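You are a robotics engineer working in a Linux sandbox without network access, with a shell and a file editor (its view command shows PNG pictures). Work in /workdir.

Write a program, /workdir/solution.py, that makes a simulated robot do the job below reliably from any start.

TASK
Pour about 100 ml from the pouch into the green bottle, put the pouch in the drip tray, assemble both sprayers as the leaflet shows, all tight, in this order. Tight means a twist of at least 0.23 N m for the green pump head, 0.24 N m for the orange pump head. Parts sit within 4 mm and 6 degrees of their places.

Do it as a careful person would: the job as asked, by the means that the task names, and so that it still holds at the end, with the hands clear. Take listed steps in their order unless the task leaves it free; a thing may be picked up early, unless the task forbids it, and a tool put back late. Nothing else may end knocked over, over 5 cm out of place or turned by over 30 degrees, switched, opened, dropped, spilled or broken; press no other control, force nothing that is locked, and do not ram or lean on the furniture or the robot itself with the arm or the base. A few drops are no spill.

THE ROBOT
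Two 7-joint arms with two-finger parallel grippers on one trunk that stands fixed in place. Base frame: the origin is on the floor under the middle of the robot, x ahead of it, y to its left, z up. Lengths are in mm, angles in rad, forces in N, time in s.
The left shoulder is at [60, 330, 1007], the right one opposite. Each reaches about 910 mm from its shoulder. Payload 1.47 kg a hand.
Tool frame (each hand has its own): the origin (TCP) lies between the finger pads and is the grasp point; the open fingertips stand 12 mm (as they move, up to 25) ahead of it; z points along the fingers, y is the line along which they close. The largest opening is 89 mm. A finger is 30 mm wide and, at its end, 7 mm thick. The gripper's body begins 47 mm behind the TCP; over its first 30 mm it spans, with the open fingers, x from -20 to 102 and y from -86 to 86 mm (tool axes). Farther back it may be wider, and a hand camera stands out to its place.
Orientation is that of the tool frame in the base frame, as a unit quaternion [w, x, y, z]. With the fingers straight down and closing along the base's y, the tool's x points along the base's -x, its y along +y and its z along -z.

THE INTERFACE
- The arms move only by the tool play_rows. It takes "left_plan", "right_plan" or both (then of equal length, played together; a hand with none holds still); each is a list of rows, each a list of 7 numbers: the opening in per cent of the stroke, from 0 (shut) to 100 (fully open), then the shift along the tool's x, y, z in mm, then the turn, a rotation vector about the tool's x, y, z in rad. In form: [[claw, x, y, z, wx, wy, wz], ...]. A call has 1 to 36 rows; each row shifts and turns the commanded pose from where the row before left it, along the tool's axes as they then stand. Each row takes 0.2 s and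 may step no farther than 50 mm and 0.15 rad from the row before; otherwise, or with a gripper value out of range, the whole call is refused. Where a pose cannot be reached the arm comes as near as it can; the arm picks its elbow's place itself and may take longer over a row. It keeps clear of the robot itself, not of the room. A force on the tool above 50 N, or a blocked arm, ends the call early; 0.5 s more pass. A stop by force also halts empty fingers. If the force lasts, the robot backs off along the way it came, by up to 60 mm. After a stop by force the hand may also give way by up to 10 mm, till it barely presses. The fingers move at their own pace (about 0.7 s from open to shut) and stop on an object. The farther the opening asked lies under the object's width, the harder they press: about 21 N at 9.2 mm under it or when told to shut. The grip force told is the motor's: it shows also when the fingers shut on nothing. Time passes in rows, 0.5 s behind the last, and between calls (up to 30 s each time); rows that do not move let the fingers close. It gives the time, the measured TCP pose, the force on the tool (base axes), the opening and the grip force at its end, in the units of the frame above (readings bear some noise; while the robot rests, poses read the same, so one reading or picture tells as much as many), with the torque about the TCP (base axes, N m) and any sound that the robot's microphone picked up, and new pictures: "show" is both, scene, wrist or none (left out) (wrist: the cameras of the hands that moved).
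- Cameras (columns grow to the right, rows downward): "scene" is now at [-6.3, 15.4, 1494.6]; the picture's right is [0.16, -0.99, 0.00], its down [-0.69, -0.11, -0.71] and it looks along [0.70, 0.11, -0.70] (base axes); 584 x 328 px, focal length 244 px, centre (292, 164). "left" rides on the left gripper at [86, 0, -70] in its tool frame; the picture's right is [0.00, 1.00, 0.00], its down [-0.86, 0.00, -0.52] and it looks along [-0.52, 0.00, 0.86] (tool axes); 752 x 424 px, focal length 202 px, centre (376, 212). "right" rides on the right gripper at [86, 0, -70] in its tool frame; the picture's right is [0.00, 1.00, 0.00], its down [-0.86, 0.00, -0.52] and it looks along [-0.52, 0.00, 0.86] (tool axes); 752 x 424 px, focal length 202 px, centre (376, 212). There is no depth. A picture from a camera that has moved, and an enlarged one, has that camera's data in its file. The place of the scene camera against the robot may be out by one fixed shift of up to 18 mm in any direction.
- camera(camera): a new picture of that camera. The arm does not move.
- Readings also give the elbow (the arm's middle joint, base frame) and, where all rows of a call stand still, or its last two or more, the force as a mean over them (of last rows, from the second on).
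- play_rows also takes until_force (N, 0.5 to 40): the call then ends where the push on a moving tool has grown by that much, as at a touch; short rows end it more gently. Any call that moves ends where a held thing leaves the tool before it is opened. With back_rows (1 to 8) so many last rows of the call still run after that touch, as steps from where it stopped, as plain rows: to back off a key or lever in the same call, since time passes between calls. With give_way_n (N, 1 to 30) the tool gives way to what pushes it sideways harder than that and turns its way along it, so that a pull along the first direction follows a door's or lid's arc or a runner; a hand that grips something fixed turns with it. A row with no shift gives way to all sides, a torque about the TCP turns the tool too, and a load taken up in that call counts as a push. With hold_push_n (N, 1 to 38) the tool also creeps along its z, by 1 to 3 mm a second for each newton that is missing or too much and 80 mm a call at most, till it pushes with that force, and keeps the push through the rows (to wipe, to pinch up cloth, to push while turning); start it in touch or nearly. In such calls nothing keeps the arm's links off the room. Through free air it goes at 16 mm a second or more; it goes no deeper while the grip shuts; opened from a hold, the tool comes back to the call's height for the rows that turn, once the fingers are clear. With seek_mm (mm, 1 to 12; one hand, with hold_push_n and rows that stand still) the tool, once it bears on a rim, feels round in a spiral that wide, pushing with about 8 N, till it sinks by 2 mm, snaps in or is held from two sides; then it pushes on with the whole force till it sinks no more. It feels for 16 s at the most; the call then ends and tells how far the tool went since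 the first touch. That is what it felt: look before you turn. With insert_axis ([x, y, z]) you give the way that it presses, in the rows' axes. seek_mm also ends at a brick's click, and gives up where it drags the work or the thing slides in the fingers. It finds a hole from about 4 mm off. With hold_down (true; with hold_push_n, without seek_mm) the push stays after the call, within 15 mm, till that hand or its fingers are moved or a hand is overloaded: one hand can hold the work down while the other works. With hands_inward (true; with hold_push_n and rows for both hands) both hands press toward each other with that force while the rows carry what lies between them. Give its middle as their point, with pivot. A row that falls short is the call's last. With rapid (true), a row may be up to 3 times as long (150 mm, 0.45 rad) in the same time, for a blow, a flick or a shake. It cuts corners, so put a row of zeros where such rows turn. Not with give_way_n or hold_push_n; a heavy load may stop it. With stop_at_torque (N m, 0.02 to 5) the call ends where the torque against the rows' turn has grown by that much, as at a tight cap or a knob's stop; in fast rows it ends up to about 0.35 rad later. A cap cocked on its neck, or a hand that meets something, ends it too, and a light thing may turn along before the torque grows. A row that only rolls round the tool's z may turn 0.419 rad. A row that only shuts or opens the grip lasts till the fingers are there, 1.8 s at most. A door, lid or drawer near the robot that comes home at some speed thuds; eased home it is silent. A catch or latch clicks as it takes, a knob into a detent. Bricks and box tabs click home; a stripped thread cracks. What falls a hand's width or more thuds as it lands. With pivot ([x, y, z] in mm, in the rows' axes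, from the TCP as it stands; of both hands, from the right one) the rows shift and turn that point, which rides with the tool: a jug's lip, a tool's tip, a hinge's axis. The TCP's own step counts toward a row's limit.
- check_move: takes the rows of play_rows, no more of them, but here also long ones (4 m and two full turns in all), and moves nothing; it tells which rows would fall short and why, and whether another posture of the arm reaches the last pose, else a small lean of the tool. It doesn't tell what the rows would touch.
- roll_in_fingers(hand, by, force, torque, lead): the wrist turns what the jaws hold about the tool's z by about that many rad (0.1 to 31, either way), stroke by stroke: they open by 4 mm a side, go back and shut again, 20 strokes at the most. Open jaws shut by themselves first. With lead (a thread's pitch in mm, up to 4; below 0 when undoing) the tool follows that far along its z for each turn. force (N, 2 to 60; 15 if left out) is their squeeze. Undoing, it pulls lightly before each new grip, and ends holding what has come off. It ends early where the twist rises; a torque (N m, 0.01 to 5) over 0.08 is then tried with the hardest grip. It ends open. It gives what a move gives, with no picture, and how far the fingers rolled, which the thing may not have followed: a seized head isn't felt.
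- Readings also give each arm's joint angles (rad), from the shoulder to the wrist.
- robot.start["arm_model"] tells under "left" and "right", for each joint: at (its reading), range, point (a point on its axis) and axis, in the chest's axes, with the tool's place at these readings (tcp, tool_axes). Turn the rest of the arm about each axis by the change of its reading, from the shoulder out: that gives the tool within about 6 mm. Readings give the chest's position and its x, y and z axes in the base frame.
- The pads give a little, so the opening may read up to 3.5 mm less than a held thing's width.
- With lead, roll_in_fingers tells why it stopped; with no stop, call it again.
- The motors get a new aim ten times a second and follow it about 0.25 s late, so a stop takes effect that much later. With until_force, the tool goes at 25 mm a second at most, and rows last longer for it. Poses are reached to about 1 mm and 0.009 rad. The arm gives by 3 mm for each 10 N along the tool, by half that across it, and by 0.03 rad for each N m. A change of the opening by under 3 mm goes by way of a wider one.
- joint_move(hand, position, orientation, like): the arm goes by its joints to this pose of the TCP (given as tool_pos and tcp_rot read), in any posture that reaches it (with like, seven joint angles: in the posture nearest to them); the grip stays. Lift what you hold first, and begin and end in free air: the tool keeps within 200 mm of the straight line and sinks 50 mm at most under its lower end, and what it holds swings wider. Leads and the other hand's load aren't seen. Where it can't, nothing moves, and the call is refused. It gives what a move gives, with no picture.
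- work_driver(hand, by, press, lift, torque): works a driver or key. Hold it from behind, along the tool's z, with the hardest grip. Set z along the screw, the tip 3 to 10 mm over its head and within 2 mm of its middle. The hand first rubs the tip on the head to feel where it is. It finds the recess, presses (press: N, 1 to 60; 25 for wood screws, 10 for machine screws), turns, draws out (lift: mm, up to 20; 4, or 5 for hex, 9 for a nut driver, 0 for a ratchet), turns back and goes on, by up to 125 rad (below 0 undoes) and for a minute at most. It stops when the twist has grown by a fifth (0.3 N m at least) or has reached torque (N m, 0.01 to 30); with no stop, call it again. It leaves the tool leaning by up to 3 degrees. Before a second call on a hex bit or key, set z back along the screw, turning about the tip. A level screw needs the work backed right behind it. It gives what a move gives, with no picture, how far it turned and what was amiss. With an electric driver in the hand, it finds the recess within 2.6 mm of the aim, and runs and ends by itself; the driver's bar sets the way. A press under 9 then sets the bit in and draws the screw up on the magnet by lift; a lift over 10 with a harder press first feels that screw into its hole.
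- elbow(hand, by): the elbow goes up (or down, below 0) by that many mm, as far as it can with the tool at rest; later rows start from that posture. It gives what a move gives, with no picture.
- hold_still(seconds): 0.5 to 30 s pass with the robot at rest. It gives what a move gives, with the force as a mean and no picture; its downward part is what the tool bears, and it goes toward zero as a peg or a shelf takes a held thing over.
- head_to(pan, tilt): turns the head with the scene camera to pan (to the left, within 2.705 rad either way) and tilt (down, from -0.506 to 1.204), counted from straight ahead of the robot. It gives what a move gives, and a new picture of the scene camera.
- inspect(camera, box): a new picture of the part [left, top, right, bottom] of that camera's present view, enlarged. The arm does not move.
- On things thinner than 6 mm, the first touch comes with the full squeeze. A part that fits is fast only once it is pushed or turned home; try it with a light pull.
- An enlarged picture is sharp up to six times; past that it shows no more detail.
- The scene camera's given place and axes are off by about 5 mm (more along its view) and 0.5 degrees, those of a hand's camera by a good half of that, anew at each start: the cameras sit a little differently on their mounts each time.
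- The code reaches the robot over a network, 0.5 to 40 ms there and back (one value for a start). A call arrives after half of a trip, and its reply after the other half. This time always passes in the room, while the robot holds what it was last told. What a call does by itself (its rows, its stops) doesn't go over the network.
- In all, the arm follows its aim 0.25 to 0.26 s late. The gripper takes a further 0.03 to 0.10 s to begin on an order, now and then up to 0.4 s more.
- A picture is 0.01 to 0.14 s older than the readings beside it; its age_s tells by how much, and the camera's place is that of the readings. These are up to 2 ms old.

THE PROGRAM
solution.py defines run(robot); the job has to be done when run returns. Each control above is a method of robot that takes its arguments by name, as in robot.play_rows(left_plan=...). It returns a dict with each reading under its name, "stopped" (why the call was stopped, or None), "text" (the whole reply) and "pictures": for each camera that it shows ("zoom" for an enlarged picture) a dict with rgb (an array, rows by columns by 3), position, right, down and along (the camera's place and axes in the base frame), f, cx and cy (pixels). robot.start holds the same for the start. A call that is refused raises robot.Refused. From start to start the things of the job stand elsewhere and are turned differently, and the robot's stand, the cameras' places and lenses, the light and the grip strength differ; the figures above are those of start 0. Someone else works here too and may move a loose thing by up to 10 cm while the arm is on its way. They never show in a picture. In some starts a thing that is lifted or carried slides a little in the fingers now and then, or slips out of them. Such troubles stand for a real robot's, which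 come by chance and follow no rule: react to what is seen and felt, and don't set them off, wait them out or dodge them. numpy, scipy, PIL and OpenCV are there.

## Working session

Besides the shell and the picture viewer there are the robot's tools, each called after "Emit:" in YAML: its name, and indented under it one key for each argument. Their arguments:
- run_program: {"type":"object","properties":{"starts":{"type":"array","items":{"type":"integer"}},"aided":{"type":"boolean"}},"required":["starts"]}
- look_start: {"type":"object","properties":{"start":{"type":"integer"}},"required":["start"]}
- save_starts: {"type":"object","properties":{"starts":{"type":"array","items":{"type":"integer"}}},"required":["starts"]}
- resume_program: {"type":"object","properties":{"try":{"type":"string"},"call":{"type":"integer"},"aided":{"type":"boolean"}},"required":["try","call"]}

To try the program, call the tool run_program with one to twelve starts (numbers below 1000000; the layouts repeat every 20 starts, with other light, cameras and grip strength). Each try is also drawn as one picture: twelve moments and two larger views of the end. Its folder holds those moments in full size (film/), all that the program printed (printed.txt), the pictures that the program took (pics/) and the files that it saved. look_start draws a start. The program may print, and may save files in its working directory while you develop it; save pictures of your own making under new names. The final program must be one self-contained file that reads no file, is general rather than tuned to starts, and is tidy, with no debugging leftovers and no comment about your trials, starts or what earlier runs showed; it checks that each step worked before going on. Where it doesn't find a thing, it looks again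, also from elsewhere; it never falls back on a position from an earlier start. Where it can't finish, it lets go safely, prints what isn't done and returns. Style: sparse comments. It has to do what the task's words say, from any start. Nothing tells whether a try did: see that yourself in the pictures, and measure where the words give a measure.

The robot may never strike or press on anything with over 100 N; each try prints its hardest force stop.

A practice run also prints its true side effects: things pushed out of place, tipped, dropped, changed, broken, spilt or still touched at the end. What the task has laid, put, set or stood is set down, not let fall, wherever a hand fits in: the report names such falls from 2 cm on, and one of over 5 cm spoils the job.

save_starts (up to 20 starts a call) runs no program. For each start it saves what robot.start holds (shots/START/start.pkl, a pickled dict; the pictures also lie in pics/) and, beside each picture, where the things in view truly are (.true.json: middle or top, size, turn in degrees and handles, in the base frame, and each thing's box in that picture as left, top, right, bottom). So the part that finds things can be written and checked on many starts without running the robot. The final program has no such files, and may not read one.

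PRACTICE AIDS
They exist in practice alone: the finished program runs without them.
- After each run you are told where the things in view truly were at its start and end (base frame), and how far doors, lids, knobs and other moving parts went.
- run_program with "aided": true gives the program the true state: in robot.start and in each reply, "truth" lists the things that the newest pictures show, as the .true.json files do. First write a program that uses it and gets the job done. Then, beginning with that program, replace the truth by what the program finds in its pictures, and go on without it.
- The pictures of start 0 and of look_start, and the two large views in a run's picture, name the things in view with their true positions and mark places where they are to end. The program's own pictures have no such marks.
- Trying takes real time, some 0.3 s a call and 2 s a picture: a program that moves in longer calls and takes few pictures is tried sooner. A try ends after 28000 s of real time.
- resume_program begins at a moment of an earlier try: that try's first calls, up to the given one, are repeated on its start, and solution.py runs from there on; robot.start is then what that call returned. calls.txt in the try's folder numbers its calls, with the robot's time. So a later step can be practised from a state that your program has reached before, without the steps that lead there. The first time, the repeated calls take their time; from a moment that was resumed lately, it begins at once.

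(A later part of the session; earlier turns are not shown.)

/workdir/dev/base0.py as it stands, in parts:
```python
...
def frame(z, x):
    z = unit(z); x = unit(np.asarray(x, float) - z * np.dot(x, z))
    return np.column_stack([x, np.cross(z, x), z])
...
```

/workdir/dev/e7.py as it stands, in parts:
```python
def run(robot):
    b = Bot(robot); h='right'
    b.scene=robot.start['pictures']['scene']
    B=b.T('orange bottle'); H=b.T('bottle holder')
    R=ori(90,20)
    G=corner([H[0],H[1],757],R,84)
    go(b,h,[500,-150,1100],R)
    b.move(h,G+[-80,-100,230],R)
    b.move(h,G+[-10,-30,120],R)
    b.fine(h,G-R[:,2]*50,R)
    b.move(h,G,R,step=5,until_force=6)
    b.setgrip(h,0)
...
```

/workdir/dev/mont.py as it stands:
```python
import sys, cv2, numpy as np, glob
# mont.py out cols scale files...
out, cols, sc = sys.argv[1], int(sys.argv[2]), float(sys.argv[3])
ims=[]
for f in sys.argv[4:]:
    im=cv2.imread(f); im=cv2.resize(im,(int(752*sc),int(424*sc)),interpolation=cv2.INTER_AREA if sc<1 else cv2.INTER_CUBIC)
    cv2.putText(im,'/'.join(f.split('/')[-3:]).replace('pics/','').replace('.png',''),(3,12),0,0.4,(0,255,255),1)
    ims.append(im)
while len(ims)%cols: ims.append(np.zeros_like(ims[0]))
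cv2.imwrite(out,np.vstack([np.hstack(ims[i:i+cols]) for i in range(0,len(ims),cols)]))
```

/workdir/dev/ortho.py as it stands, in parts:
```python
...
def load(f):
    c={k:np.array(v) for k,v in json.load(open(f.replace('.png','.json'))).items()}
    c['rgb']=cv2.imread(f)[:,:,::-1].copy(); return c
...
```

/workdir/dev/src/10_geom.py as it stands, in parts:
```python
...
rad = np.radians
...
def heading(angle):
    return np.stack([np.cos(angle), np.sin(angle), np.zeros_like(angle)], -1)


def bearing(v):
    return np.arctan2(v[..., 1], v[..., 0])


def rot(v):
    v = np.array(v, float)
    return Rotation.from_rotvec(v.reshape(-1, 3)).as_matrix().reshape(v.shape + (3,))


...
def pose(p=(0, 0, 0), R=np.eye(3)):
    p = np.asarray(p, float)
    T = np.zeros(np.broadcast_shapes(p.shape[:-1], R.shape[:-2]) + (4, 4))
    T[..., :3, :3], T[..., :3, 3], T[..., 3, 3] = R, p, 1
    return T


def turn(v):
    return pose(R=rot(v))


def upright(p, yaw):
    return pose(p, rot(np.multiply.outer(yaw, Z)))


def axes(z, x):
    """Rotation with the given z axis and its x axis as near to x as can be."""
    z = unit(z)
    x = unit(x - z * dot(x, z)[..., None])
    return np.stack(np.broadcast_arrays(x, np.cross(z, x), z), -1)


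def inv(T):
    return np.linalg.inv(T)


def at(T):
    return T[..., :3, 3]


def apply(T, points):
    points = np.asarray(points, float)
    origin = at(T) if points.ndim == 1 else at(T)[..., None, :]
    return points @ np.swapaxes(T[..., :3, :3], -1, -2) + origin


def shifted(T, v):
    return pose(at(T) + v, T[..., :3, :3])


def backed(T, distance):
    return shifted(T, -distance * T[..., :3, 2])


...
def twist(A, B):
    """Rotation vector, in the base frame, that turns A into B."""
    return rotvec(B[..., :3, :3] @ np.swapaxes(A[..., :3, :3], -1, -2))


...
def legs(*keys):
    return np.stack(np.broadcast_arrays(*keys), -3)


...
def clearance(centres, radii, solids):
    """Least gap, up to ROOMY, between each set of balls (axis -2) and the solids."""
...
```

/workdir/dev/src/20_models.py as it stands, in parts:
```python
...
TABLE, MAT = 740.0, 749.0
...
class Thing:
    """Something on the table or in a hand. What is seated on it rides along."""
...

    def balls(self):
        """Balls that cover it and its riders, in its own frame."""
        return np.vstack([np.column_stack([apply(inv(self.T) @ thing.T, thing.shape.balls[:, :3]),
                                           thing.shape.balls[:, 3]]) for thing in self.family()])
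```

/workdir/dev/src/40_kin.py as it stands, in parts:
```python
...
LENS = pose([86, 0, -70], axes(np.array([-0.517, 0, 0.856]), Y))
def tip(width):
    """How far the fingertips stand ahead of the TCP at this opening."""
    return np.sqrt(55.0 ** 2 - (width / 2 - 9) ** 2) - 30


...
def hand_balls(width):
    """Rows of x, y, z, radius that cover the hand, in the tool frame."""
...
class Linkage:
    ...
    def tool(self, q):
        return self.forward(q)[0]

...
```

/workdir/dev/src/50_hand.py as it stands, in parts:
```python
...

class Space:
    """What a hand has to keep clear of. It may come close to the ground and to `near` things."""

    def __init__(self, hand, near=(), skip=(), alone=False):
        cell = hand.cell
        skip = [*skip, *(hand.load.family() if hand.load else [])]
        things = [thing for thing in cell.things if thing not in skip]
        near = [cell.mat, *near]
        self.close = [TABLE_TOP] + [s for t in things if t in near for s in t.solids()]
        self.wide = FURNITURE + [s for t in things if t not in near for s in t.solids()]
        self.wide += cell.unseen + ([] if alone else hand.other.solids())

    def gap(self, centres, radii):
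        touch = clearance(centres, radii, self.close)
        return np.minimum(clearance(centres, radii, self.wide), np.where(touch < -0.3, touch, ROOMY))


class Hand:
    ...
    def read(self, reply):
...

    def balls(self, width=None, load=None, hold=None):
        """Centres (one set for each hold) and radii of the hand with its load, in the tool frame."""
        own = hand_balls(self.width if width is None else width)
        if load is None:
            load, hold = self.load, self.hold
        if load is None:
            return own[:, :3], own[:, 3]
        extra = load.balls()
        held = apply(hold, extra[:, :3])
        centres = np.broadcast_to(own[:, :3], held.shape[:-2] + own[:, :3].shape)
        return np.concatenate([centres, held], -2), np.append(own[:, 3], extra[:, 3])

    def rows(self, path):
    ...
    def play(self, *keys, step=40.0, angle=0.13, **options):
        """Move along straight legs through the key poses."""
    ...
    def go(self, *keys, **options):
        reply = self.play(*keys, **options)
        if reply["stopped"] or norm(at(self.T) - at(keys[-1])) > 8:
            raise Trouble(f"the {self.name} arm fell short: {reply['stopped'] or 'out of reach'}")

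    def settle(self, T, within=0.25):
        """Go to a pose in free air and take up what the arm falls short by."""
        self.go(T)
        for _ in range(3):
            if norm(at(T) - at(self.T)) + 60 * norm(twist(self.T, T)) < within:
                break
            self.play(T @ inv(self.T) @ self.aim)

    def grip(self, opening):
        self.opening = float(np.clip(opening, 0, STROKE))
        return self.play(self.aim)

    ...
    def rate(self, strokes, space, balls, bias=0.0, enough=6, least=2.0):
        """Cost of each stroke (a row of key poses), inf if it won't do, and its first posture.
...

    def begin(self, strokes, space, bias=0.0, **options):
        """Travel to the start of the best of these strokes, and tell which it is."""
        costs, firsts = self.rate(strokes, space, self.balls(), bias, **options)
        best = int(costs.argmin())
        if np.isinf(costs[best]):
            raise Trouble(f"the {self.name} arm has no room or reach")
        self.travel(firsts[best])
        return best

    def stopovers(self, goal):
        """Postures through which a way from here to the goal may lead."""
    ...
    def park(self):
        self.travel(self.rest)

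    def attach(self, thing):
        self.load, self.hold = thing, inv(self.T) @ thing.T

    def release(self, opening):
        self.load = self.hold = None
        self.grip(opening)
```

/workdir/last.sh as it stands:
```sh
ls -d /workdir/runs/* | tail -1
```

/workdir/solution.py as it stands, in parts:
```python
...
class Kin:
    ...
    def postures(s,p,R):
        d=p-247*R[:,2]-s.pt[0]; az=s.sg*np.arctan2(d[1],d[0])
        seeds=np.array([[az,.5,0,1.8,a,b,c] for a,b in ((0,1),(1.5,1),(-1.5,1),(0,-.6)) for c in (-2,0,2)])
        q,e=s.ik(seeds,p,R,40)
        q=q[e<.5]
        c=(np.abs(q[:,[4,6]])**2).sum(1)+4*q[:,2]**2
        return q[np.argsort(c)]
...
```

```bash
cd /workdir/dev; mkdir -p x; cat > x/cell0.py <<'EOF'

import pickle, builtins, os
_log=open('log.txt','w')
def print(*a): builtins.print(*a,file=_log,flush=True)
np.set_printoptions(precision=2, suppress=True, linewidth=200)
DOWN = np.diag([1.0, -1.0, -1.0])

def pinches(point, width, yaws, tilts, bite, floor=-np.inf):
    yaw, tilt = rad(np.array(list(itertools.product(yaws, tilts)), float)).T
    R = rot(np.outer(yaw, Z)) @ rot(np.outer(-tilt, Y)) @ DOWN
    x = -np.clip(np.sin(2 * tilt) / 0.7, -1, 1) * max(15 - bite, 0)
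    G = pose(point - R[..., 0] * x[:, None] - R[..., 2] * (tip(width) - bite), R)
    lowest = apply(G, [[-15, 0, tip(width)], [15, 0, tip(width)]])[..., 2].min(1)
    return shifted(G, np.outer(np.maximum(floor - lowest, 0), Z)), tilt

NAMES={'bottle':'bottle','head':'pump head','trigger':'trigger lever','nozzle':'nozzle','hood':'sprayer hood'}
MID={'bottle':[0,0,75],'head':[1,0,26],'trigger':[0,0,7],'nozzle':[0,0,8.4],'hood':[0,0,12.2],'holder':[0,0,19],'pouch':[0,0,125.4],'tube':[0,0,78],'tray':[0,0,4]}
class Cell:
    def __init__(self, robot):
        self.robot=robot; self.n=0
        self.left,self.right=self.hands=[Hand(self,n,robot.start) for n in ('left','right')]
        self.left.other,self.right.other=self.right,self.left
        self.unseen=[]; self.truth={}; self.note(robot.start); self.pics={}
        self.by={}
        for k,t in self.truth.items():
            kind=[a for a,b in {**NAMES,'holder':'holder','pouch':'pouch','tube':'tube','tray':'drip'}.items() if k.endswith(b)][0]
            col=k.split()[0] if k.split()[0] in('green','orange') else None
            th=Thing(kind,col); th.key=k; self.by[str(th)]=th; self.cheat(th)
        a,b=self.by['green tube'].T,self.by['orange tube'].T
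        st=Thing('stand'); st.T=upright([*((at(a)+at(b))/2)[:2],MAT],bearing(at(b)-at(a))); self.by['stand']=st
        self.mat=Thing('mat'); self.mat.T=pose([690,at(st.T)[1]+300,TABLE])
        self.things=[*self.by.values(),self.mat]
    def cheat(self,th):
        t=self.truth[th.key]
        th.T=upright(t.get('centre',t.get('top')),rad(t['yaw']))@pose(-np.array(MID[th.kind]))
    def note(self,r):
        tubes=[t for t in r.get('truth') or [] if t['name']=='dip tube']
        for t in r.get('truth') or []:
            if t['name']!='dip tube': self.truth[t['name']]=t
        for c,t in zip(('green','orange'),tubes): self.truth[c+' tube']=t
    def call(self,name,**k):
        r=getattr(self.robot,name)(**k); self.n+=1; self.note(r)
        if 'left_tool_pos' in r:
            for h in self.hands: h.read(r)
            h=self.left if 'left_plan' in k or k.get('hand')=='left' else self.right
            ex=[l for l in r['text'].split('\n') if not l.startswith(('t:', 'left_', 'right_', 'chest', 'head pan','left joints allow','right joints allow'))]
            print(f"#{self.n} t={r['t']:.1f} {name[:5]} {h.name[0]} p{at(h.T)} F{h.force} T{h.torque} w{h.width} oF{h.other.force} oT{h.other.torque}",' | '.join(ex))
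        return r
    def show(self,*ns):
        for n in ns: print('   TRUE',n,{k:v for k,v in self.truth[self.by[n].key].items() if k not in('name','size','box')})
    def zoom(self,h,P,mag=6,tag=None):
        d=apply(inv(h.T@LENS),P)
        u,v=376+202.2*d[0]/d[2],212+202.2*d[1]/d[2]
        w,hh=376/mag,212/mag
        u=np.clip(u,w,752-w); v=np.clip(v,hh,424-hh)
        r=self.call('inspect',camera=h.name,box=[float(x) for x in (u-w,v-hh,u+w,v+hh)])
        print('   pic',self.n,tag)
        return r['pictures']['zoom']
    def szoom(b,P,mag=6):
        if not hasattr(b,'scene'): b.scene=b.call('camera',camera='scene')['pictures']['scene']
        c=b.scene
        d=np.asarray(P)-c['position']; u=c['cx']+c['f']*d@c['right']/(d@c['along']); v=c['cy']+c['f']*d@c['down']/(d@c['along'])
        w,h=292/mag,164/mag
        u=np.clip(u,w,584-w); v=np.clip(v,h,328-h)
        return b.call('inspect',camera='scene',box=[float(x) for x in (u-w,v-h,u+w,v+h)])['pictures']['zoom']
    def save(self,tag):
        r,self.robot=self.robot,None
        st=dict(n=self.n,truth=self.truth,T={k:t.T for k,t in self.by.items()},key={k:getattr(t,'key',None) for k,t in self.by.items()},riders={k:[str(x) for x in t.riders] for k,t in self.by.items()},
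                hands=[(h.aim,h.opening,str(h.load) if h.load else None,h.hold) for h in self.hands])
        pickle.dump(st,open(f'/workdir/tmp/state_{tag}.pkl','wb')); self.robot=r
        print('SAVED',tag,'at call',self.n)
    def pick(self,h,thing,G,bias,width,lift=40,near=(),open_by=16,squeeze=12):
        W=thing.T@G
        S=legs(backed(W,45),W,shifted(W,lift*Z))
        h.grip(width+open_by)
        t0=time.process_time()
        i=h.begin(S,Space(h,near=[thing,*near]),bias)
        print('  plan cpu',time.process_time()-t0,'tilt',np.degrees(np.arccos(-W[i,2,2])))
        h.settle(backed(W[i],4)); h.go(backed(h.aim,-4),step=10)
        h.grip(width-squeeze); h.attach(thing)
        h.go(shifted(h.aim,lift*Z),step=20)
    def put_strokes(self,W,lift):
        return legs(shifted(W,lift*Z),W,backed(W,45))
    def put_cost(self,h,goals,G,width,lift,near=(),skip=()):
        W=(goals[None]@G[:,None]).reshape(-1,4,4)
        return h.rate(self.put_strokes(W,lift),Space(h,near=near,skip=skip),h.balls(width+16),np.zeros(len(W)),enough=1e9)[0].reshape(len(G),-1).min(1)
def resume(robot,start,tag):
    st=pickle.load(open(f'/workdir/tmp/state_{tag}.pkl','rb'))
    s0=pickle.load(open(f'/workdir/shots/{start}/start.pkl','rb'))
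    c=Cell.__new__(Cell); c.robot=robot; c.n=0; c.truth=st['truth']; c.unseen=[]
    r=robot.hold_still(seconds=0.5)
    c.left,c.right=c.hands=[Hand(c,n,{**s0,**r}) for n in ('left','right')]
    c.left.other,c.right.other=c.right,c.left
    c.by={}
    for k,T in st['T'].items():
        w=k.split(); th=Thing(w[-1],w[0] if len(w)>1 else None); th.T=T; th.key=st['key'][k]; c.by[k]=th
    for k,v in st['riders'].items(): c.by[k].riders=[c.by[x] for x in v]
    c.mat=Thing('mat'); c.mat.T=pose([690,at(c.by['stand'].T)[1]+300,TABLE]); c.things=[*c.by.values(),c.mat]
    for h,(aim,op,ld,hold) in zip(c.hands,st['hands']): h.aim,h.opening,h.load,h.hold=aim,op,c.by[ld] if ld else None,hold
    c.n=st['n']+1
    return c
def spins(T,n=12): return T@turn(np.outer(np.arange(n)*2*np.pi/n,Z))
def eyes(P,dist,azs,els,rolls=(0,)):
    az,el,ro=rad(np.array(list(itertools.product(azs,els,rolls)),float)).T
    d=heading(az)*np.cos(el)[:,None]-np.outer(np.sin(el),Z)
    return pose(P-dist*d,axes(d,heading(az-np.pi/2)))@turn(np.outer(ro,Z))@inv(LENS)
def peek(c,h,P,dist,azs,els,mag=6,tag=None,up=15):
    E=eyes(np.array(P,float),dist,azs,els)@LENS@turn(-rad(up)*X)@inv(LENS)
    h.begin(E[:,None],Space(h),np.arange(len(E))*0.1)
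    return c.zoom(h,P,mag,tag)
EOF
cat > x/p1.py <<'EOF'
def run(robot):
    c=Cell(robot); L,R=c.hands; by=c.by
    L.park(); R.park()
    bot,tube,head,hold=by['orange bottle'],by['green tube'],by['orange head'],by['holder']
    G,t=pinches(np.array([0,0,140.]),33.6,range(0,360,30),(0,20,40),8,132)
    c.pick(R,bot,G,t,33.6,lift=60)
    W=spins(hold.T@pose([75,0,8]))@inv(R.hold)
    S=c.put_strokes(W,45); i=R.begin(S,Space(R,near=[hold]),np.zeros(len(S)))
    R.settle(shifted(W[i],35*Z)); c.zoom(R,at(bot.T)+40*Z,3,'bottle over hole')
    R.play(shifted(R.aim,-38*Z),until_force=4,step=5)
    print('bottle at',at(bot.T)); R.release(50); R.go(S[i,2]); c.zoom(R,at(bot.T)+140*Z,3); c.show('orange bottle')
    c.cheat(bot)
    G,t=pinches(np.array([0,0,150.]),13,range(0,360,30),(0,20,35,50),5,145.5)
    c.pick(R,tube,G,t,13,lift=152,near=[by['stand'],by['orange tube']])
    W=spins(bot.T@pose([0,0,9]))@inv(R.hold)
    S=c.put_strokes(W,152); i=R.begin(S,Space(R,near=[bot]),np.zeros(len(S)))
    c.zoom(R,at(tube.T)+50*Z,2,'tube above')
    peek(c,L,at(tube.T)+135*Z,200,(-60,-80,-40),(0,10),6,'tube side')
    c.zoom(L,at(tube.T),6,'tube tip')
    R.go(shifted(W[i],30*Z))
    R.play(shifted(W[i],-10*Z),until_force=3,step=3)
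    print('tube at',at(tube.T)); peek(c,L,at(tube.T)+140*Z,170,(-60,-80,-40),(0,10,20),6,'tube in'); c.show('green tube')
    R.play(shifted(R.aim,-8*Z),until_force=12,step=1)
    c.zoom(L,at(tube.T)+140*Z); c.show('green tube')
    R.release(30); R.go(S[i,2]); c.zoom(L,at(tube.T)+140*Z); c.show('green tube')
    c.cheat(tube)
    R.go(R.aim); c.save('tube')
EOF
cat > mk.sh <<'EOF'
#!/bin/bash
cd /workdir/dev; cat src/10_geom.py src/20_models.py src/40_kin.py src/50_hand.py x/cell0.py "$@" > ../solution.py; python3 -m py_compile ../solution.py
EOF
chmod +x mk.sh; ./mk.sh x/p1.py
```

```text
(no output)
```

Emit:
run_program:
  starts: [1]
  aided: true

```text
start 1: the program crashed; ended at 16 s after 11 calls; force stops 0; side effects: spray orange bottle is still touched; picture: runs/012_start1/film.png
truly, at the start (base frame, mm): pouch middle [698.0, 378.0, 874.0], turned 85.0 degrees; green bottle middle [775.0, 120.0, 824.0], turned -78.0 degrees; spray drip top [800.0, 300.0, 753.0], turned -90.0 degrees; bottle holder middle [653.0, 31.0, 768.0], turned -89.0 degrees; dip tube middle [710.0, -244.0, 848.0], turned -90.0 degrees; orange bottle middle [607.0, -307.0, 824.0], turned 68.0 degrees; dip tube middle [710.0, -296.0, 848.0], turned -90.0 degrees; green pump head middle [571.0, 539.0, 757.0], turned -166.0 degrees; green trigger lever middle [507.0, 71.0, 747.0], turned -95.0 degrees; green nozzle middle [694.0, 270.0, 757.0], turned 97.0 degrees; green sprayer hood middle [581.0, 254.0, 761.0], turned -105.0 degrees; orange pump head middle [641.0, -392.0, 775.0], turned 97.0 degrees; orange trigger lever middle [498.0, 221.0, 747.0], turned 93.0 degrees; orange nozzle middle [577.0, -57.0, 757.0], turned -18.0 degrees; orange sprayer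 hood middle [499.0, -306.0, 752.0], turned -87.0 degrees
truly, at the end (base frame, mm): pouch middle [698.0, 378.0, 874.0], turned 85.0 degrees; green bottle middle [775.0, 120.0, 824.0], turned -78.0 degrees; spray drip top [800.0, 300.0, 753.0], turned -90.0 degrees; bottle holder middle [653.0, 31.0, 768.0], turned -89.0 degrees; dip tube middle [710.0, -244.0, 848.0], turned -90.0 degrees; orange bottle middle [606.0, -307.0, 885.0], turned 67.0 degrees; dip tube middle [710.0, -296.0, 848.0], turned -90.0 degrees; green pump head middle [571.0, 539.0, 757.0], turned -166.0 degrees; green trigger lever middle [507.0, 71.0, 747.0], turned -95.0 degrees; green nozzle middle [694.0, 270.0, 757.0], turned 97.0 degrees; green sprayer hood middle [581.0, 254.0, 761.0], turned -105.0 degrees; orange pump head middle [641.0, -392.0, 775.0], turned 97.0 degrees; orange trigger lever middle [498.0, 221.0, 747.0], turned 93.0 degrees; orange nozzle middle [577.0, -57.0, 757.0], turned -18.0 degrees; orange sprayer hood middle [499.0, -306.0, 752.0], turned -87.0 degrees; tube stand middle [710.0, -270.0, 830.0], turned -90.0 degrees
Traceback (most recent call last):
  File "solution.py", line 762, in run
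    S=c.put_strokes(W,45); i=R.begin(S,Space(R,near=[hold]),np.zeros(len(S)))
                             ~~~~~~~^^^^^^^^^^^^^^^^^^^^^^^^^^^^^^^^^^^^^^^^^
  File "solution.py", line 573, in begin
    raise Trouble(f"the {self.name} arm has no room or reach")
<run_path>.Trouble: the right arm has no room or reach
```

```bash
cd /workdir; cat $(./last.sh)/log.txt | cut -c1-260
```

```text
bash: ./last.sh: Permission denied
cat: /log.txt: No such file or directory
```

```bash
cd /workdir; chmod +x last.sh; cd dev; python3 - <<'EOF'
import re
p='src/50_hand.py'; s=open(p).read()
s=s.replace("def begin(self, strokes, space, bias=0.0, **options):","def begin(self, strokes, space, balls, bias=0.0, **options):").replace("self.rate(strokes, space, self.balls(), bias, **options)","self.rate(strokes, space, balls, bias, **options)")
s=s.replace('''    def balls(self, width=None, load=None, hold=None):
        """Centres (one set for each hold) and radii of the hand with its load, in the tool frame."""
        own = hand_balls(self.width if width is None else width)
        if load is None:
            load, hold = self.load, self.hold
        if load is None:
            return own[:, :3], own[:, 3]
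        extra = load.balls()
        held = apply(hold, extra[:, :3])
        centres = np.broadcast_to(own[:, :3], held.shape[:-2] + own[:, :3].shape)
        return np.concatenate([centres, held], -2), np.append(own[:, 3], extra[:, 3])
''','''    def balls(self):
        return cover(self.width, self.load, self.hold)
''')
s=s.replace('''class Space:''','''def cover(width, load=None, hold=None):
    """Centres (a set for each hold) and radii of balls round a hand and its load, in the tool frame."""
    own = hand_balls(width)
    if load is None:
        return own[:, :3], own[:, 3]
    extra = load.balls()
    held = apply(hold, extra[:, :3])
    centres = np.broadcast_to(own[:, :3], held.shape[:-2] + own[:, :3].shape)
    return np.concatenate([centres, held], -2), np.append(own[:, 3], extra[:, 3])


class Space:''')
open(p,'w').write(s)
p='x/cell0.py'; s=open(p).read()
s=s.replace("Space(h,near=[thing,*near]),bias)","Space(h,near=[thing,*near]),h.balls(),bias)").replace("h.balls(width+16)","cover(width+16)").replace("Space(h),np.arange","Space(h),h.balls(),np.arange")
open(p,'w').write(s)
p='x/p1.py'; s=open(p).read()
s=s.replace(",np.zeros(len(S)))",",cover(R.width+16))")
open(p,'w').write(s)
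EOF
./mk.sh x/p1.py
```

```text
(no output)
```

Emit:
run_program:
  starts: [1]
  aided: true

```text
start 1: the program ran to its end; ended at 63 s after 52 calls; force stops 0; side effects: none; picture: runs/013_start1/film.png
truly, at the start (base frame, mm): pouch middle [698.0, 378.0, 874.0], turned 85.0 degrees; green bottle middle [775.0, 120.0, 824.0], turned -78.0 degrees; spray drip top [800.0, 300.0, 753.0], turned -90.0 degrees; bottle holder middle [653.0, 31.0, 768.0], turned -89.0 degrees; dip tube middle [710.0, -244.0, 848.0], turned -90.0 degrees; orange bottle middle [607.0, -307.0, 824.0], turned 68.0 degrees; dip tube middle [710.0, -296.0, 848.0], turned -90.0 degrees; green pump head middle [571.0, 539.0, 757.0], turned -166.0 degrees; green trigger lever middle [507.0, 71.0, 747.0], turned -95.0 degrees; green nozzle middle [694.0, 270.0, 757.0], turned 97.0 degrees; green sprayer hood middle [581.0, 254.0, 761.0], turned -105.0 degrees; orange pump head middle [641.0, -392.0, 775.0], turned 97.0 degrees; orange trigger lever middle [498.0, 221.0, 747.0], turned 93.0 degrees; orange nozzle middle [577.0, -57.0, 757.0], turned -18.0 degrees; orange sprayer hood middle [499.0, -306.0, 752.0], turned -87.0 degrees
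truly, at the end (base frame, mm): pouch middle [698.0, 378.0, 874.0], turned 85.0 degrees; green bottle middle [775.0, 120.0, 824.0], turned -78.0 degrees; spray drip top [800.0, 300.0, 753.0], turned -90.0 degrees; bottle holder middle [653.0, 31.0, 768.0], turned -89.0 degrees; dip tube middle [655.0, -43.0, 844.0], turned -48.0 degrees; orange bottle middle [655.0, -44.0, 832.0], turned 120.0 degrees; dip tube middle [710.0, -296.0, 848.0], turned -90.0 degrees; green pump head middle [571.0, 539.0, 757.0], turned -166.0 degrees; green trigger lever middle [507.0, 71.0, 747.0], turned -95.0 degrees; green nozzle middle [694.0, 270.0, 757.0], turned 97.0 degrees; green sprayer hood middle [581.0, 254.0, 761.0], turned -105.0 degrees; orange pump head middle [641.0, -392.0, 775.0], turned 97.0 degrees; orange trigger lever middle [498.0, 221.0, 747.0], turned 93.0 degrees; orange nozzle middle [577.0, -57.0, 757.0], turned -18.0 degrees; orange sprayer hood middle [499.0, -306.0, 752.0], turned -87.0 degrees; sprayer board middle [690.0, 30.0, 744.0], turned -90.0 degrees
```

```bash
cd /workdir; cat $(./last.sh)/log.txt | sed 's/ oF.*oT\[[^]]*\]//' | cut -c1-260
```

```text
#1 t=2.9 joint l p[ 400.2  469.9 1129.9] F[-0.4 -0.3  0.4] T[0.01 0.01 0.02] w88.7 
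#2 t=5.6 joint r p[ 400.  -470.7 1130.1] F[-0.5 -0.1 -0.1] T[-0.02  0.01  0.  ] w88.6 
#3 t=6.7 play_ r p[ 399.9 -469.6 1130.1] F[-0.1   0.18  0.18] T[ 0.   -0.04 -0.03] w50.0 
#4 t=8.9 joint r p[ 607.6 -306.2  950.6] F[-0.3  0.9  0.4] T[-0.01 -0.01  0.02] w50.0 
  plan cpu 0.03772436400000001 tilt 0.0
#5 t=9.8 play_ r p[ 607.6 -306.7  908.9] F[ 0.3  0.1 -0.4] T[0.   0.03 0.02] w50.0 
#6 t=10.5 play_ r p[ 606.3 -306.9  909.9] F[-0.2  0.1 -0.8] T[-0.04 -0.03 -0.02] w50.0 
#7 t=11.3 play_ r p[ 607.6 -307.   909.3] F[-1.4 -1.  -0.6] T[0.01 0.03 0.02] w50.0 
#8 t=12.0 play_ r p[ 606.4 -307.1  909.3] F[ 0.7 -0.5  0. ] T[-0.02  0.02  0.03] w50.0 
#9 t=12.7 play_ r p[ 606.8 -307.1  904.7] F[0.2 0.3 0.3] T[-0.02  0.01  0.01] w50.0 
#10 t=13.8 play_ r p[ 606.7 -307.2  905. ] F[ 0.28  0.   -0.11] T[-0.01 -0.02  0.01] w34.2 
#11 t=14.9 play_ r p[ 605.9 -307.   966.2] F[ 0.1 -0.8  0. ] T[-0.03  0.   -0.02] w34.2 
#12 t=16.3 joint r p[ 621.5 -185.7 1077.4] F[-0.2  0.4 -0.8] T[ 0.    0.   -0.01] w34.2 
#13 t=17.5 joint r p[654.2 -44.4 956.9] F[-0.3  0.8 -1. ] T[ 0.01 -0.01  0.03] w34.2 
#14 t=18.2 play_ r p[654.5 -44.2 947.9] F[ 0.5  0.9 -0.7] T[-0.01  0.02 -0.01] w34.2 
#15 t=19.0 play_ r p[654.3 -44.2 947.6] F[-0.1  0.4  0.2] T[ 0.02  0.03 -0.03] w34.2 
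#16 t=19.7 play_ r p[654.2 -44.2 948.1] F[ 0.5  0.1 -1.5] T[ 0.03  0.04 -0.01] w34.2 
#17 t=20.4 play_ r p[654.3 -44.2 948.4] F[ 0.   0.2 -0.1] T[-0.01  0.   -0.01] w34.2 
   pic 18 bottle over hole
#19 t=22.5 play_ r p[654.5 -44.8 913.1] F[-0.3  0.4  2.4] T[-0.02  0.01  0.02] w34.2 
bottle at [654.78 -44.48 757.1 ]
#20 t=23.5 play_ r p[654.4 -44.7 910.9] F[-0.06 -0.04  0.51] T[ 0.    0.   -0.04] w49.8 
#21 t=24.4 play_ r p[654.  -44.4 957.6] F[-0.9 -0.5 -0.8] T[0.   0.01 0.  ] w49.8 
   pic 22 None
   TRUE orange bottle {'centre': [655.0, -44.0, 832.0], 'yaw': 120.0, 'tilt': 0, 'foot_top_z': [757.0, 907.0]}
#23 t=25.3 play_ r p[654.1 -44.6 958.6] F[-0.2   0.19 -0.09] T[-0.02  0.02 -0.01] w28.9 
#24 t=26.9 joint r p[ 695.8 -244.5  985.9] F[-0.3  0.  -0.7] T[0.02 0.   0.  ] w28.9 
  plan cpu 0.025116154 tilt 20.00000000000001
#25 t=27.9 play_ r p[ 710.4 -243.6  947.5] F[ 0.5 -0.3 -0.6] T[0.01 0.   0.01] w28.9 
#26 t=28.7 play_ r p[ 710.8 -244.5  948.1] F[-0.4 -0.3  0.3] T[0.01 0.   0.  ] w28.9 
#27 t=29.4 play_ r p[ 709.2 -243.9  948. ] F[ 0.3 -1.  -0.5] T[-0.01 -0.01  0.01] w28.9 
#28 t=30.3 play_ r p[ 711.5 -243.5  947.8] F[ 0.5  0.4 -1.3] T[ 0.   -0.05 -0.02] w28.9 
#29 t=31.0 play_ r p[ 712.6 -243.4  944.1] F[ 0.7 -0.2 -0.6] T[-0.02  0.06  0.  ] w28.9 
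#30 t=31.9 play_ r p[ 712.7 -243.4  944.1] F[ 0.12 -0.11  0.01] T[-0.01 -0.01  0.01] w12.6 
#31 t=34.1 play_ r p[ 712.3 -244.8 1096.7] F[0.6 0.3 0.5] T[0.   0.   0.01] w12.6 
#32 t=35.0 joint r p[ 676.  -146.3 1142. ] F[0.3 0.  0.3] T[0.04 0.   0.03] w12.6 
#33 t=35.9 joint r p[ 657.   -42.4 1092.4] F[-0.3 -0.3 -0.2] T[-0.03  0.03  0.01] w12.6 
   pic 34 tube above
#35 t=37.7 joint l p[ 520.7  575.7 1080. ] F[ 0.1  0.  -0.2] T[-0.02  0.    0.01] w88.7 
#36 t=40.2 joint l p[ 613.1  288.7 1039. ] F[0.1 0.9 0.9] T[0.05 0.   0.03] w88.7 
#37 t=45.7 joint l p[ 596.3   57.7 1010. ] F[ 0.1 -0.1 -0.4] T[0.   0.05 0.02] w88.7 
   pic 38 tube side
   pic 39 tube tip
#40 t=47.2 play_ r p[657.2 -42.  969.6] F[-0.2  0.5 -0.4] T[ 0.02 -0.03 -0.01] w12.6 
#41 t=50.2 play_ r p[656.6 -41.9 939.9] F[-0.6  0.8 -0.4] T[0.02 0.03 0.01] w12.6 stopped in row 12 (right hand): the force on the tool changed by as much as was asked; the commanded pose now lies on the row's line, as far along as the tool got
tube at [655.13 -44.33 765.8 ]
#42 t=51.2 joint l p[ 595.8   57.1 1060.7] F[-0.3  0.8  0.3] T[ 0.   -0.03 -0.04] w88.7 
#43 t=52.9 joint l p[546.4 155.8 828.6] F[ 0.6 -0.8  1. ] T[-0.03  0.06 -0.01] w88.7 
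#44 t=54.7 joint l p[619.2 159.2 888.4] F[-0.3 -0.2  0.4] T[ 0.   -0.03 -0.02] w88.7 
#45 t=57.8 joint l p[581.8  16.8 873.6] F[-0.3 -0.9  0.4] T[-0.01  0.02 -0.03] w88.7 
   pic 46 tube in
   TRUE green tube {'centre': [654.0, -44.0, 844.0], 'yaw': -48.0, 'tilt': 0, 'foot_top_z': [766.0, 922.0]}
#47 t=59.9 play_ r p[658.6 -41.4 939.6] F[-1.9 -0.9  8.5] T[-0.03  0.07 -0.03] w12.6 
   pic 48 None
   TRUE green tube {'centre': [655.0, -43.0, 844.0], 'yaw': -48.0, 'tilt': 1, 'foot_top_z': [766.0, 922.0]}
#49 t=61.3 play_ r p[658.3 -41.4 939.6] F[-0.37  0.    0.03] T[0.02 0.01 0.01] w29.3 
#50 t=62.2 play_ r p[643.9 -50.4 982.3] F[0.4 0.  0.2] T[ 0.02 -0.01  0.03] w29.3 
   pic 51 None
   TRUE green tube {'centre': [655.0, -43.0, 844.0], 'yaw': -48.0, 'tilt': 0, 'foot_top_z': [766.0, 922.0]}
#52 t=62.9 play_ r p[644.1 -50.2 982.7] F[ 0.08  0.41 -0.05] T[-0.02 -0.01  0.02] w29.3 
SAVED tube at call 52
```

```bash
cd /workdir; python3 dev/mont.py tmp/a.png 3 0.8 $(./last.sh)/pics/*_zoom.png
```

```text
(no output)
```

View /workdir/tmp/a.png

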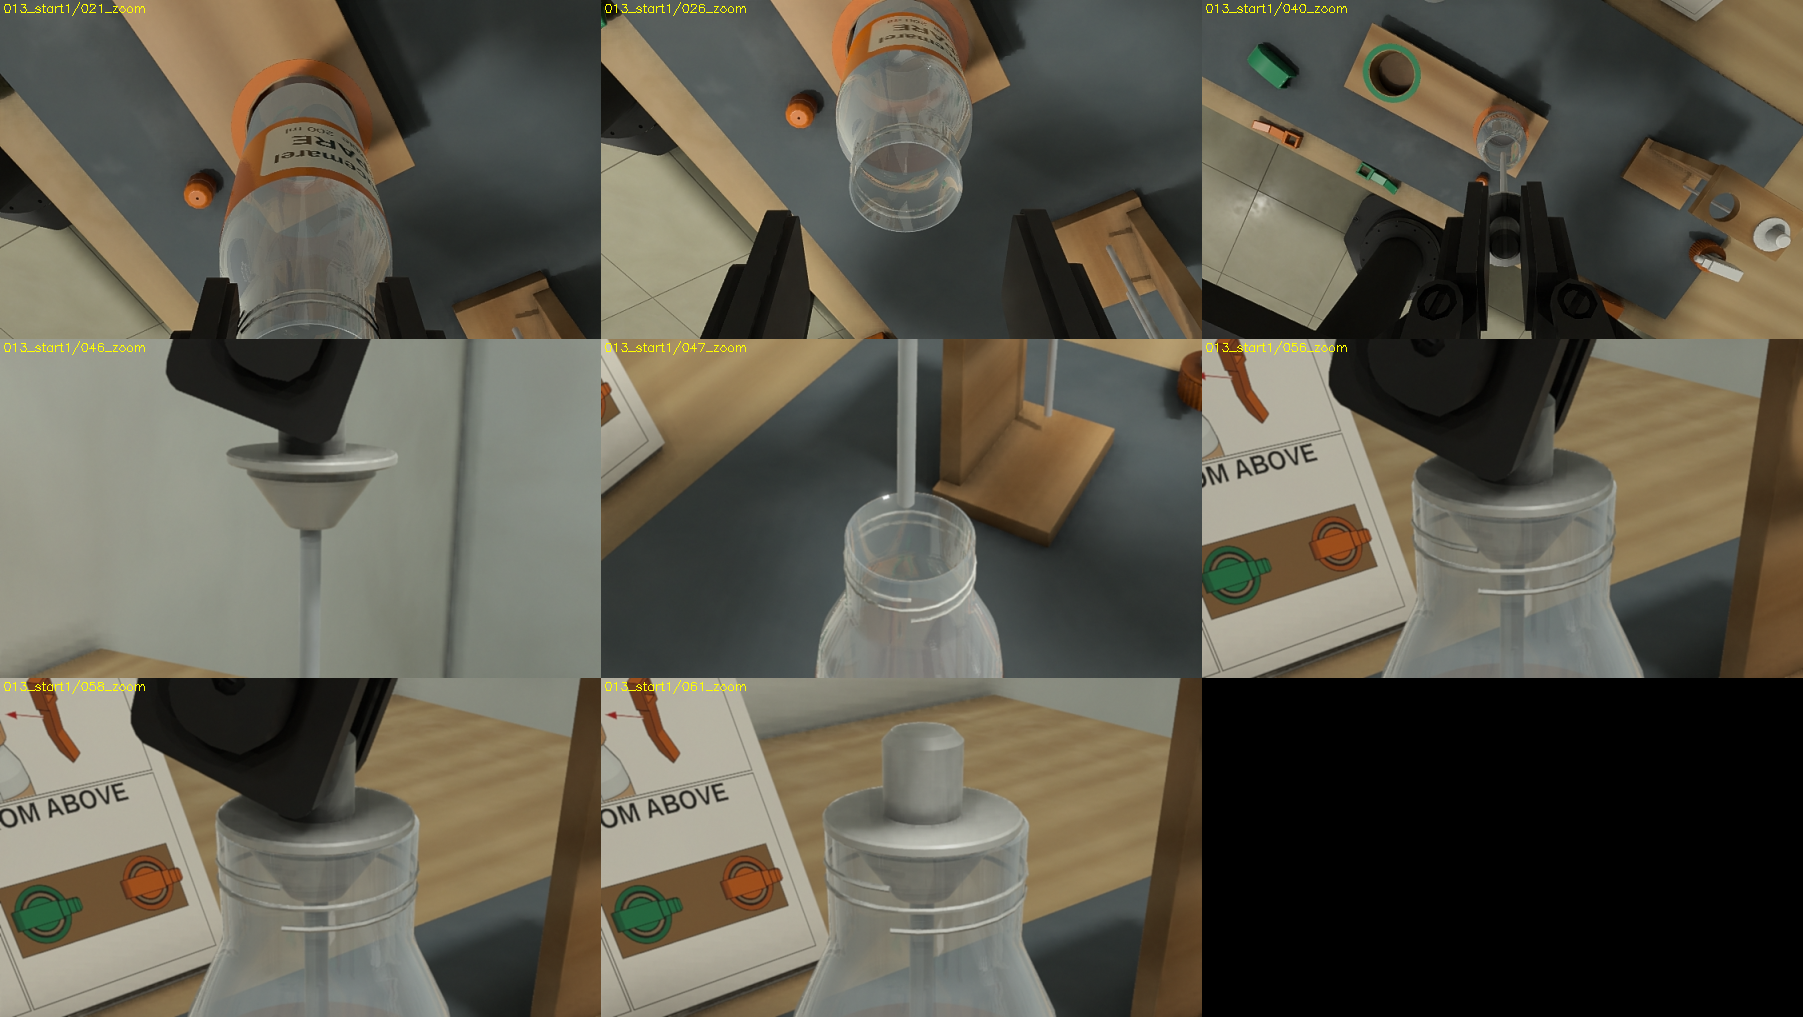

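```bash
cd /workdir/dev; cat > x/p2.py <<'EOF'
def present(c,h,th,tag,views):
    o=h.other; out=[]
    P=np.array([450,0,1130.])
    s=h.side
    E=eyes(P,150,(90*s,),(0,))@LENS@turn(-rad(15)*X)@inv(LENS)
    o.begin(E[:,None],Space(o),o.balls())
    mid=h.hold@pose(MID[th.kind])
    for z,x in views:
        W=pose(P,axes(np.array(z,float)*[1,-s,1],np.array(x,float)*[1,-s,1]))@pose(-at(mid))
        try: h.begin(W[None,None],Space(h),h.balls())
        except Trouble as e: print('skip',z,x,e); continue
        out.append((c.zoom(o,at(h.T@mid),4,tag),c.zoom(h,at(h.T@mid),3,tag),h.T,o.T,h.hold))
    pickle.dump(out,open(f'/workdir/tmp/views_{tag}.pkl','wb'))
VIEWS=[((1,0,0),(0,0,1)),((.7,.7,0),(0,0,1)),((0.25,1,0),(0,0,1)),((1,0,0),(0,-1,0))]
def run(robot):
    c=resume(robot,1,'tube'); L,R=c.hands; by=c.by
    bot,tube,head,hold=by['orange bottle'],by['green tube'],by['orange head'],by['holder']
    for k in range(3): c.call('hold_still',seconds=1)
    for d in [0.2]*6+[-0.2]*6:
        R.play(shifted(R.aim,d*X)); print('    err',at(R.T)-at(R.aim),1000*twist(R.aim,R.T))
    for k in range(2): R.play(R.aim); print('    err',at(R.T)-at(R.aim),1000*twist(R.aim,R.T))
    L.park()
    G,t=pinches(np.array([0,0,43.]),16,(0,180),(0,),9)
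    c.pick(R,head,G,t,16,lift=60); c.zoom(R,at(head.T),3); c.show('orange head'); print(R.hold)
    present(c,R,head,'head',VIEWS)
    c.save('headheld')
EOF
./mk.sh x/p2.py
```

```text
(no output)
```

Emit:
resume_program:
  try: "013_start1"
  call: 52
  aided: true

```text
start 1: the program crashed; ended at 79 s after 18 calls; force stops 0; side effects: none; picture: runs/014_start1/film.png
truly, at the start (base frame, mm): pouch middle [698.0, 378.0, 874.0], turned 85.0 degrees; green bottle middle [775.0, 120.0, 824.0], turned -78.0 degrees; spray drip top [800.0, 300.0, 753.0], turned -90.0 degrees; bottle holder middle [653.0, 31.0, 768.0], turned -89.0 degrees; dip tube middle [710.0, -244.0, 848.0], turned -90.0 degrees; orange bottle middle [607.0, -307.0, 824.0], turned 68.0 degrees; dip tube middle [710.0, -296.0, 848.0], turned -90.0 degrees; green pump head middle [571.0, 539.0, 757.0], turned -166.0 degrees; green trigger lever middle [507.0, 71.0, 747.0], turned -95.0 degrees; green nozzle middle [694.0, 270.0, 757.0], turned 97.0 degrees; green sprayer hood middle [581.0, 254.0, 761.0], turned -105.0 degrees; orange pump head middle [641.0, -392.0, 775.0], turned 97.0 degrees; orange trigger lever middle [498.0, 221.0, 747.0], turned 93.0 degrees; orange nozzle middle [577.0, -57.0, 757.0], turned -18.0 degrees; orange sprayer hood middle [499.0, -306.0, 752.0], turned -87.0 degrees
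truly, at the end (base frame, mm): pouch middle [698.0, 378.0, 874.0], turned 85.0 degrees; green bottle middle [775.0, 120.0, 824.0], turned -78.0 degrees; spray drip top [800.0, 300.0, 753.0], turned -90.0 degrees; bottle holder middle [653.0, 31.0, 768.0], turned -89.0 degrees; dip tube middle [655.0, -43.0, 844.0], turned -48.0 degrees; orange bottle middle [655.0, -44.0, 832.0], turned 120.0 degrees; dip tube middle [710.0, -296.0, 848.0], turned -90.0 degrees; green pump head middle [571.0, 539.0, 757.0], turned -166.0 degrees; green trigger lever middle [507.0, 71.0, 747.0], turned -95.0 degrees; green nozzle middle [694.0, 270.0, 757.0], turned 97.0 degrees; green sprayer hood middle [581.0, 254.0, 761.0], turned -105.0 degrees; orange pump head middle [641.0, -392.0, 775.0], turned 97.0 degrees; orange trigger lever middle [498.0, 221.0, 747.0], turned 93.0 degrees; orange nozzle middle [577.0, -57.0, 757.0], turned -18.0 degrees; orange sprayer hood middle [499.0, -306.0, 752.0], turned -87.0 degrees; sprayer board middle [690.0, 30.0, 744.0], turned -90.0 degrees
Traceback (most recent call last):
  File "solution.py", line 778, in run
    L.park()
    ~~~~~~^^
  File "solution.py", line 639, in park
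    self.travel(self.rest)
    ~~~~~~~~~~~^^^^^^^^^^^
  File "solution.py", line 634, in travel
    raise Trouble(f"the {self.name} arm finds no way")
<run_path>.Trouble: the left arm finds no way
```

```bash
cd /workdir; ./last.sh; tail -2 $(./last.sh)/calls.txt; cat $(./last.sh)/log.txt | sed 's/ oF.*oT\[[^]]*\]//; s/ T\[[^]]*\]//' | cut -c1-200
```

```text
/workdir/runs/014_start1
69 77.8 s play_rows
70 78.6 s play_rows
#54 t=65.5 hold_ r p[644.1 -50.2 983. ] F[0.03 0.31 0.11] w29.6 
#55 t=67.0 hold_ r p[644.1 -50.2 983. ] F[ 0.04 -0.16 -0.16] w29.6 
#56 t=68.5 hold_ r p[644.1 -50.2 983. ] F[0.01 0.03 0.21] w29.6 
#57 t=69.2 play_ r p[645.1 -50.2 982.7] F[-0.9 -0.7 -0.6] w29.6 
    err [ 1.19 -0.31  0.32] [1.49 2.07 0.38]
#58 t=70.0 play_ r p[645.2 -50.1 982.7] F[ 0.   0.7 -0.3] w29.6 
    err [ 1.09 -0.21  0.32] [1.49 2.07 0.38]
#59 t=70.7 play_ r p[645.2 -50.2 982.7] F[-0.8 -0.3  0.1] w29.6 
    err [ 0.89 -0.31  0.32] [1.49 2.07 0.38]
#60 t=71.4 play_ r p[645.2 -50.1 982.7] F[ 0.  -0.4  0.6] w29.6 
    err [ 0.69 -0.21  0.32] [1.49 2.07 0.38]
#61 t=72.1 play_ r p[645.1 -50.1 982.7] F[0.  0.6 0. ] w29.6 
    err [ 0.39 -0.21  0.32] [1.49 2.07 0.38]
#62 t=72.8 play_ r p[646.  -50.  982.7] F[ 0.1 -1.   0. ] w29.6 
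    err [ 1.09 -0.11  0.32] [1.49 2.07 0.38]
#63 t=73.5 play_ r p[645.3 -50.3 982.9] F[-0.5  0.3  0.9] w29.6 
    err [ 0.59 -0.41  0.52] [ 1.82  2.16 -1.53]
#64 t=74.3 play_ r p[645.2 -50.3 983. ] F[0.2 0.7 0.2] w29.6 
    err [ 0.69 -0.41  0.62] [1.49 2.07 0.38]
#65 t=75.0 play_ r p[645.2 -50.2 982.9] F[-0.6 -0.8 -0.5] w29.6 
    err [ 0.89 -0.31  0.52] [1.49 2.07 0.38]
#66 t=75.7 play_ r p[645.2 -50.3 982.9] F[-0.2  0.5  0.3] w29.6 
    err [ 1.09 -0.41  0.52] [1.49 2.07 0.38]
#67 t=76.4 play_ r p[645.2 -50.3 982.9] F[-0.4  0.6  0.6] w29.6 
    err [ 1.29 -0.41  0.52] [1.49 2.07 0.38]
#68 t=77.1 play_ r p[644.2 -50.1 983. ] F[0.6 0.4 0.4] w29.6 
    err [ 0.49 -0.21  0.62] [1.49 2.07 0.38]
#69 t=77.8 play_ r p[644.2 -50.2 982.9] F[0.16 0.23 0.2 ] w29.6 
    err [ 0.49 -0.31  0.52] [1.49 2.07 0.38]
#70 t=78.6 play_ r p[644.2 -50.2 982.9] F[-0.28  0.13  0.01] w29.6 
    err [ 0.49 -0.31  0.52] [1.49 2.07 0.38]
```

```bash
cd /workdir/dev; cat > x/dbg1.py <<'EOF'
import os; os.chdir('/workdir/tmp')
exec(open('/workdir/solution.py').read())
class Fake:
    def hold_still(s,**k): return {}
c=resume(Fake(),1,'tube'); L,R=c.hands
print=builtins.print
for h in c.hands:
    Q,cost=h.link.postures(h.aim[None]); print(Q,cost); h.q=Q[0,0]; h.T=h.aim; h.width=h.opening
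print(L.rest)
space=Space(L); centres,radii=L.balls(); solids=space.close+space.wide
def gaps(Q): return clearance(apply(L.link.tool(Q), centres), radii, solids),clearance(*L.link.balls(Q), solids) + 8
n=L.stopovers(L.rest); print(len(n)); 
for q,a,b in zip(n,*gaps(n)): print(q,at(L.link.tool(q)).round(),round(a),round(b))
print(gaps(np.linspace(L.q,L.rest,20)))
EOF
python3 x/dbg1.py
```

```text
[[[-0.12  0.93 -0.34  2.2   0.34 -1.37  0.24]
  [-0.68  0.92  0.29  2.17  0.2  -1.48 -0.24]
  [ 0.31  1.17 -0.84  2.25  0.4  -1.22  0.73]]] [[0.44 0.74 0.8 ]]
[[[ 0.48  0.35 -0.05  1.67  0.07  0.78 -0.12]
  [-0.32  0.52  0.94  1.64 -0.53  0.86  0.24]
  [ 1.26  0.57 -1.03  1.63  0.69  0.92 -0.48]]] [[0.   0.22 0.33]]
[ 0.71 -0.75  0.05  2.46 -0.76  1.12  1.33]
40
[-0.09  0.87 -0.32  2.37  0.37 -1.48  0.25] [544.  49. 877.] 20 28
[ 0.13  0.35 -0.26  2.44  0.1  -0.77  0.47] [648. 234. 936.] 20 28
[ 0.33 -0.09 -0.2   2.42 -0.31 -0.04  0.85] [ 611.  433. 1013.] 20 7
[ 0.54 -0.46 -0.04  2.39 -0.44  0.64  1.02] [ 486.  522. 1085.] 20 -27
[ 0.74 -0.78  0.12  2.38 -0.69  1.26  1.31] [ 366.  482. 1164.] 20 -79
[ 0.19  0.15 -0.27  2.64  0.17 -0.77  0.39] [595. 246. 961.] 20 17
[ 0.35 -0.32 -0.2   2.51 -0.33  0.1   0.86] [ 566.  425. 1053.] 20 -15
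[ 0.57 -0.59 -0.01  2.35 -0.39  0.82  0.99] [ 449.  518. 1133.] 20 -46
[ 0.76 -0.79  0.22  2.25 -0.63  1.42  1.29] [ 325.  497. 1205.] 20 -75
[-0.1   0.76 -0.37  2.28  0.31 -1.3   0.2 ] [582.  17. 923.] 20 28
[ 0.11  0.37 -0.27  2.28  0.08 -0.63  0.47] [692. 223. 965.] 17 28
[ 0.21 -0.   -0.03  2.28 -0.09  0.02  0.68] [ 647.  439. 1030.] 20 18
[ 0.54 -0.37 -0.06  2.29 -0.42  0.64  0.98] [ 516.  525. 1096.] 20 -15
[ 0.71 -0.72  0.05  2.31 -0.73  1.22  1.25] [ 400.  470. 1180.] 20 -72
[-0.04  0.52 -0.41  2.45  0.29 -1.25  0.13] [556.  33. 983.] 20 28
[ 0.2   0.14 -0.31  2.37  0.19 -0.5   0.33] [ 662.  228. 1025.] 20 14
[ 0.24 -0.18 -0.06  2.29 -0.08  0.19  0.66] [ 618.  434. 1090.] 20 6
[ 0.56 -0.48 -0.06  2.21 -0.37  0.83  0.92] [ 488.  513. 1156.] 20 -33
[ 0.72 -0.76  0.08  2.17 -0.68  1.38  1.15] [ 372.  459. 1240.] 20 -76
[ 0.07  0.08 -0.44  2.64  0.37 -1.09 -0.11] [ 513.   58. 1073.] 20 -5
[ 0.27 -0.41 -0.07  2.23 -0.1   0.48  0.66] [ 569.  425. 1180.] 20 -13
[ 0.59 -0.58 -0.03  2.03 -0.32  1.11  0.85] [ 442.  494. 1246.] 20 -48
[ 0.71 -0.75  0.14  1.88 -0.64  1.62  1.01] [ 326.  440. 1330.] 20 -68
[ 0.12 -0.48 -0.23  2.74  0.84 -0.89 -0.7 ] [ 445.   99. 1173.] 20 -14
[ 0.31 -0.63 -0.07  2.1  -0.12  0.84  0.68] [ 490.  410. 1280.] 20 -33
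[ 0.59 -0.64  0.02  1.73 -0.29  1.46  0.79] [ 369.  462. 1346.] 20 -53
[ 0.64 -0.66  0.25  1.43 -0.64  1.93  0.84] [ 252.  409. 1430.] 20 -41
[ 0.17  0.1  -0.27  2.74  0.15 -0.83  0.39] [564. 245. 955.] 20 9
[ 0.44 -0.44 -0.38  2.67 -0.82  0.07  1.23] [ 520.  416. 1020.] 20 -43
[ 0.57 -0.86 -0.04  2.64 -0.41  0.8   0.98] [ 396.  474. 1086.] 20 -85
[ 0.8  -1.15  0.18  2.5  -0.6   1.49  1.2 ] [ 280.  421. 1170.] 20 -136
[ 0.07 -0.61  0.09  2.96  0.84 -0.43 -0.17] [ 465.  262. 1045.] 20 5
[ 0.37 -1.01 -0.16  2.76 -0.33  0.56  0.84] [ 421.  397. 1110.] 20 -75
[ 0.62 -1.16  0.03  2.48 -0.3   1.25  0.89] [ 304.  435. 1176.] 20 -120
[ 0.78 -1.21  0.28  2.19 -0.52  1.83  1.04] [ 187.  382. 1260.] 20 -135
[ 0.71 -0.75  0.05  2.46  0.34 -1.37  0.24] [ 254.  414. 1532.] 20 -76
[ 0.71 -0.75  0.05  2.46 -0.76  1.12  0.24] [ 400.  470. 1130.] 20 -76
[ 0.71 -0.75  0.05  2.46 -0.76  1.12  1.33] [ 400.  470. 1130.] 20 -76
[ 0.71 -0.75  0.05  2.46 -0.76  1.12  1.33] [ 400.  470. 1130.] 20 -76
[ 0.71 -0.75  0.05  2.46 -0.76  1.12  1.33] [ 400.  470. 1130.] 20 -76
(array([ 20.  ,  20.  ,  20.  ,  20.  ,  20.  ,   4.33, -15.71, -14.73, -12.87,  16.76,  20.  ,  20.  ,  20.  ,  20.  ,  20.  ,  20.  ,  20.  ,  20.  ,  20.  ,  20.  ]), array([ 28.  ,  28.  ,  28.  ,  28.  ,  28.  ,  28.  ,  28.  ,  28.  ,  28.  ,  28.  ,  24.59,  18.57,  12.32,   4.17,  -5.77, -17.33, -30.36, -44.62, -59.9 , -75.94]))
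```

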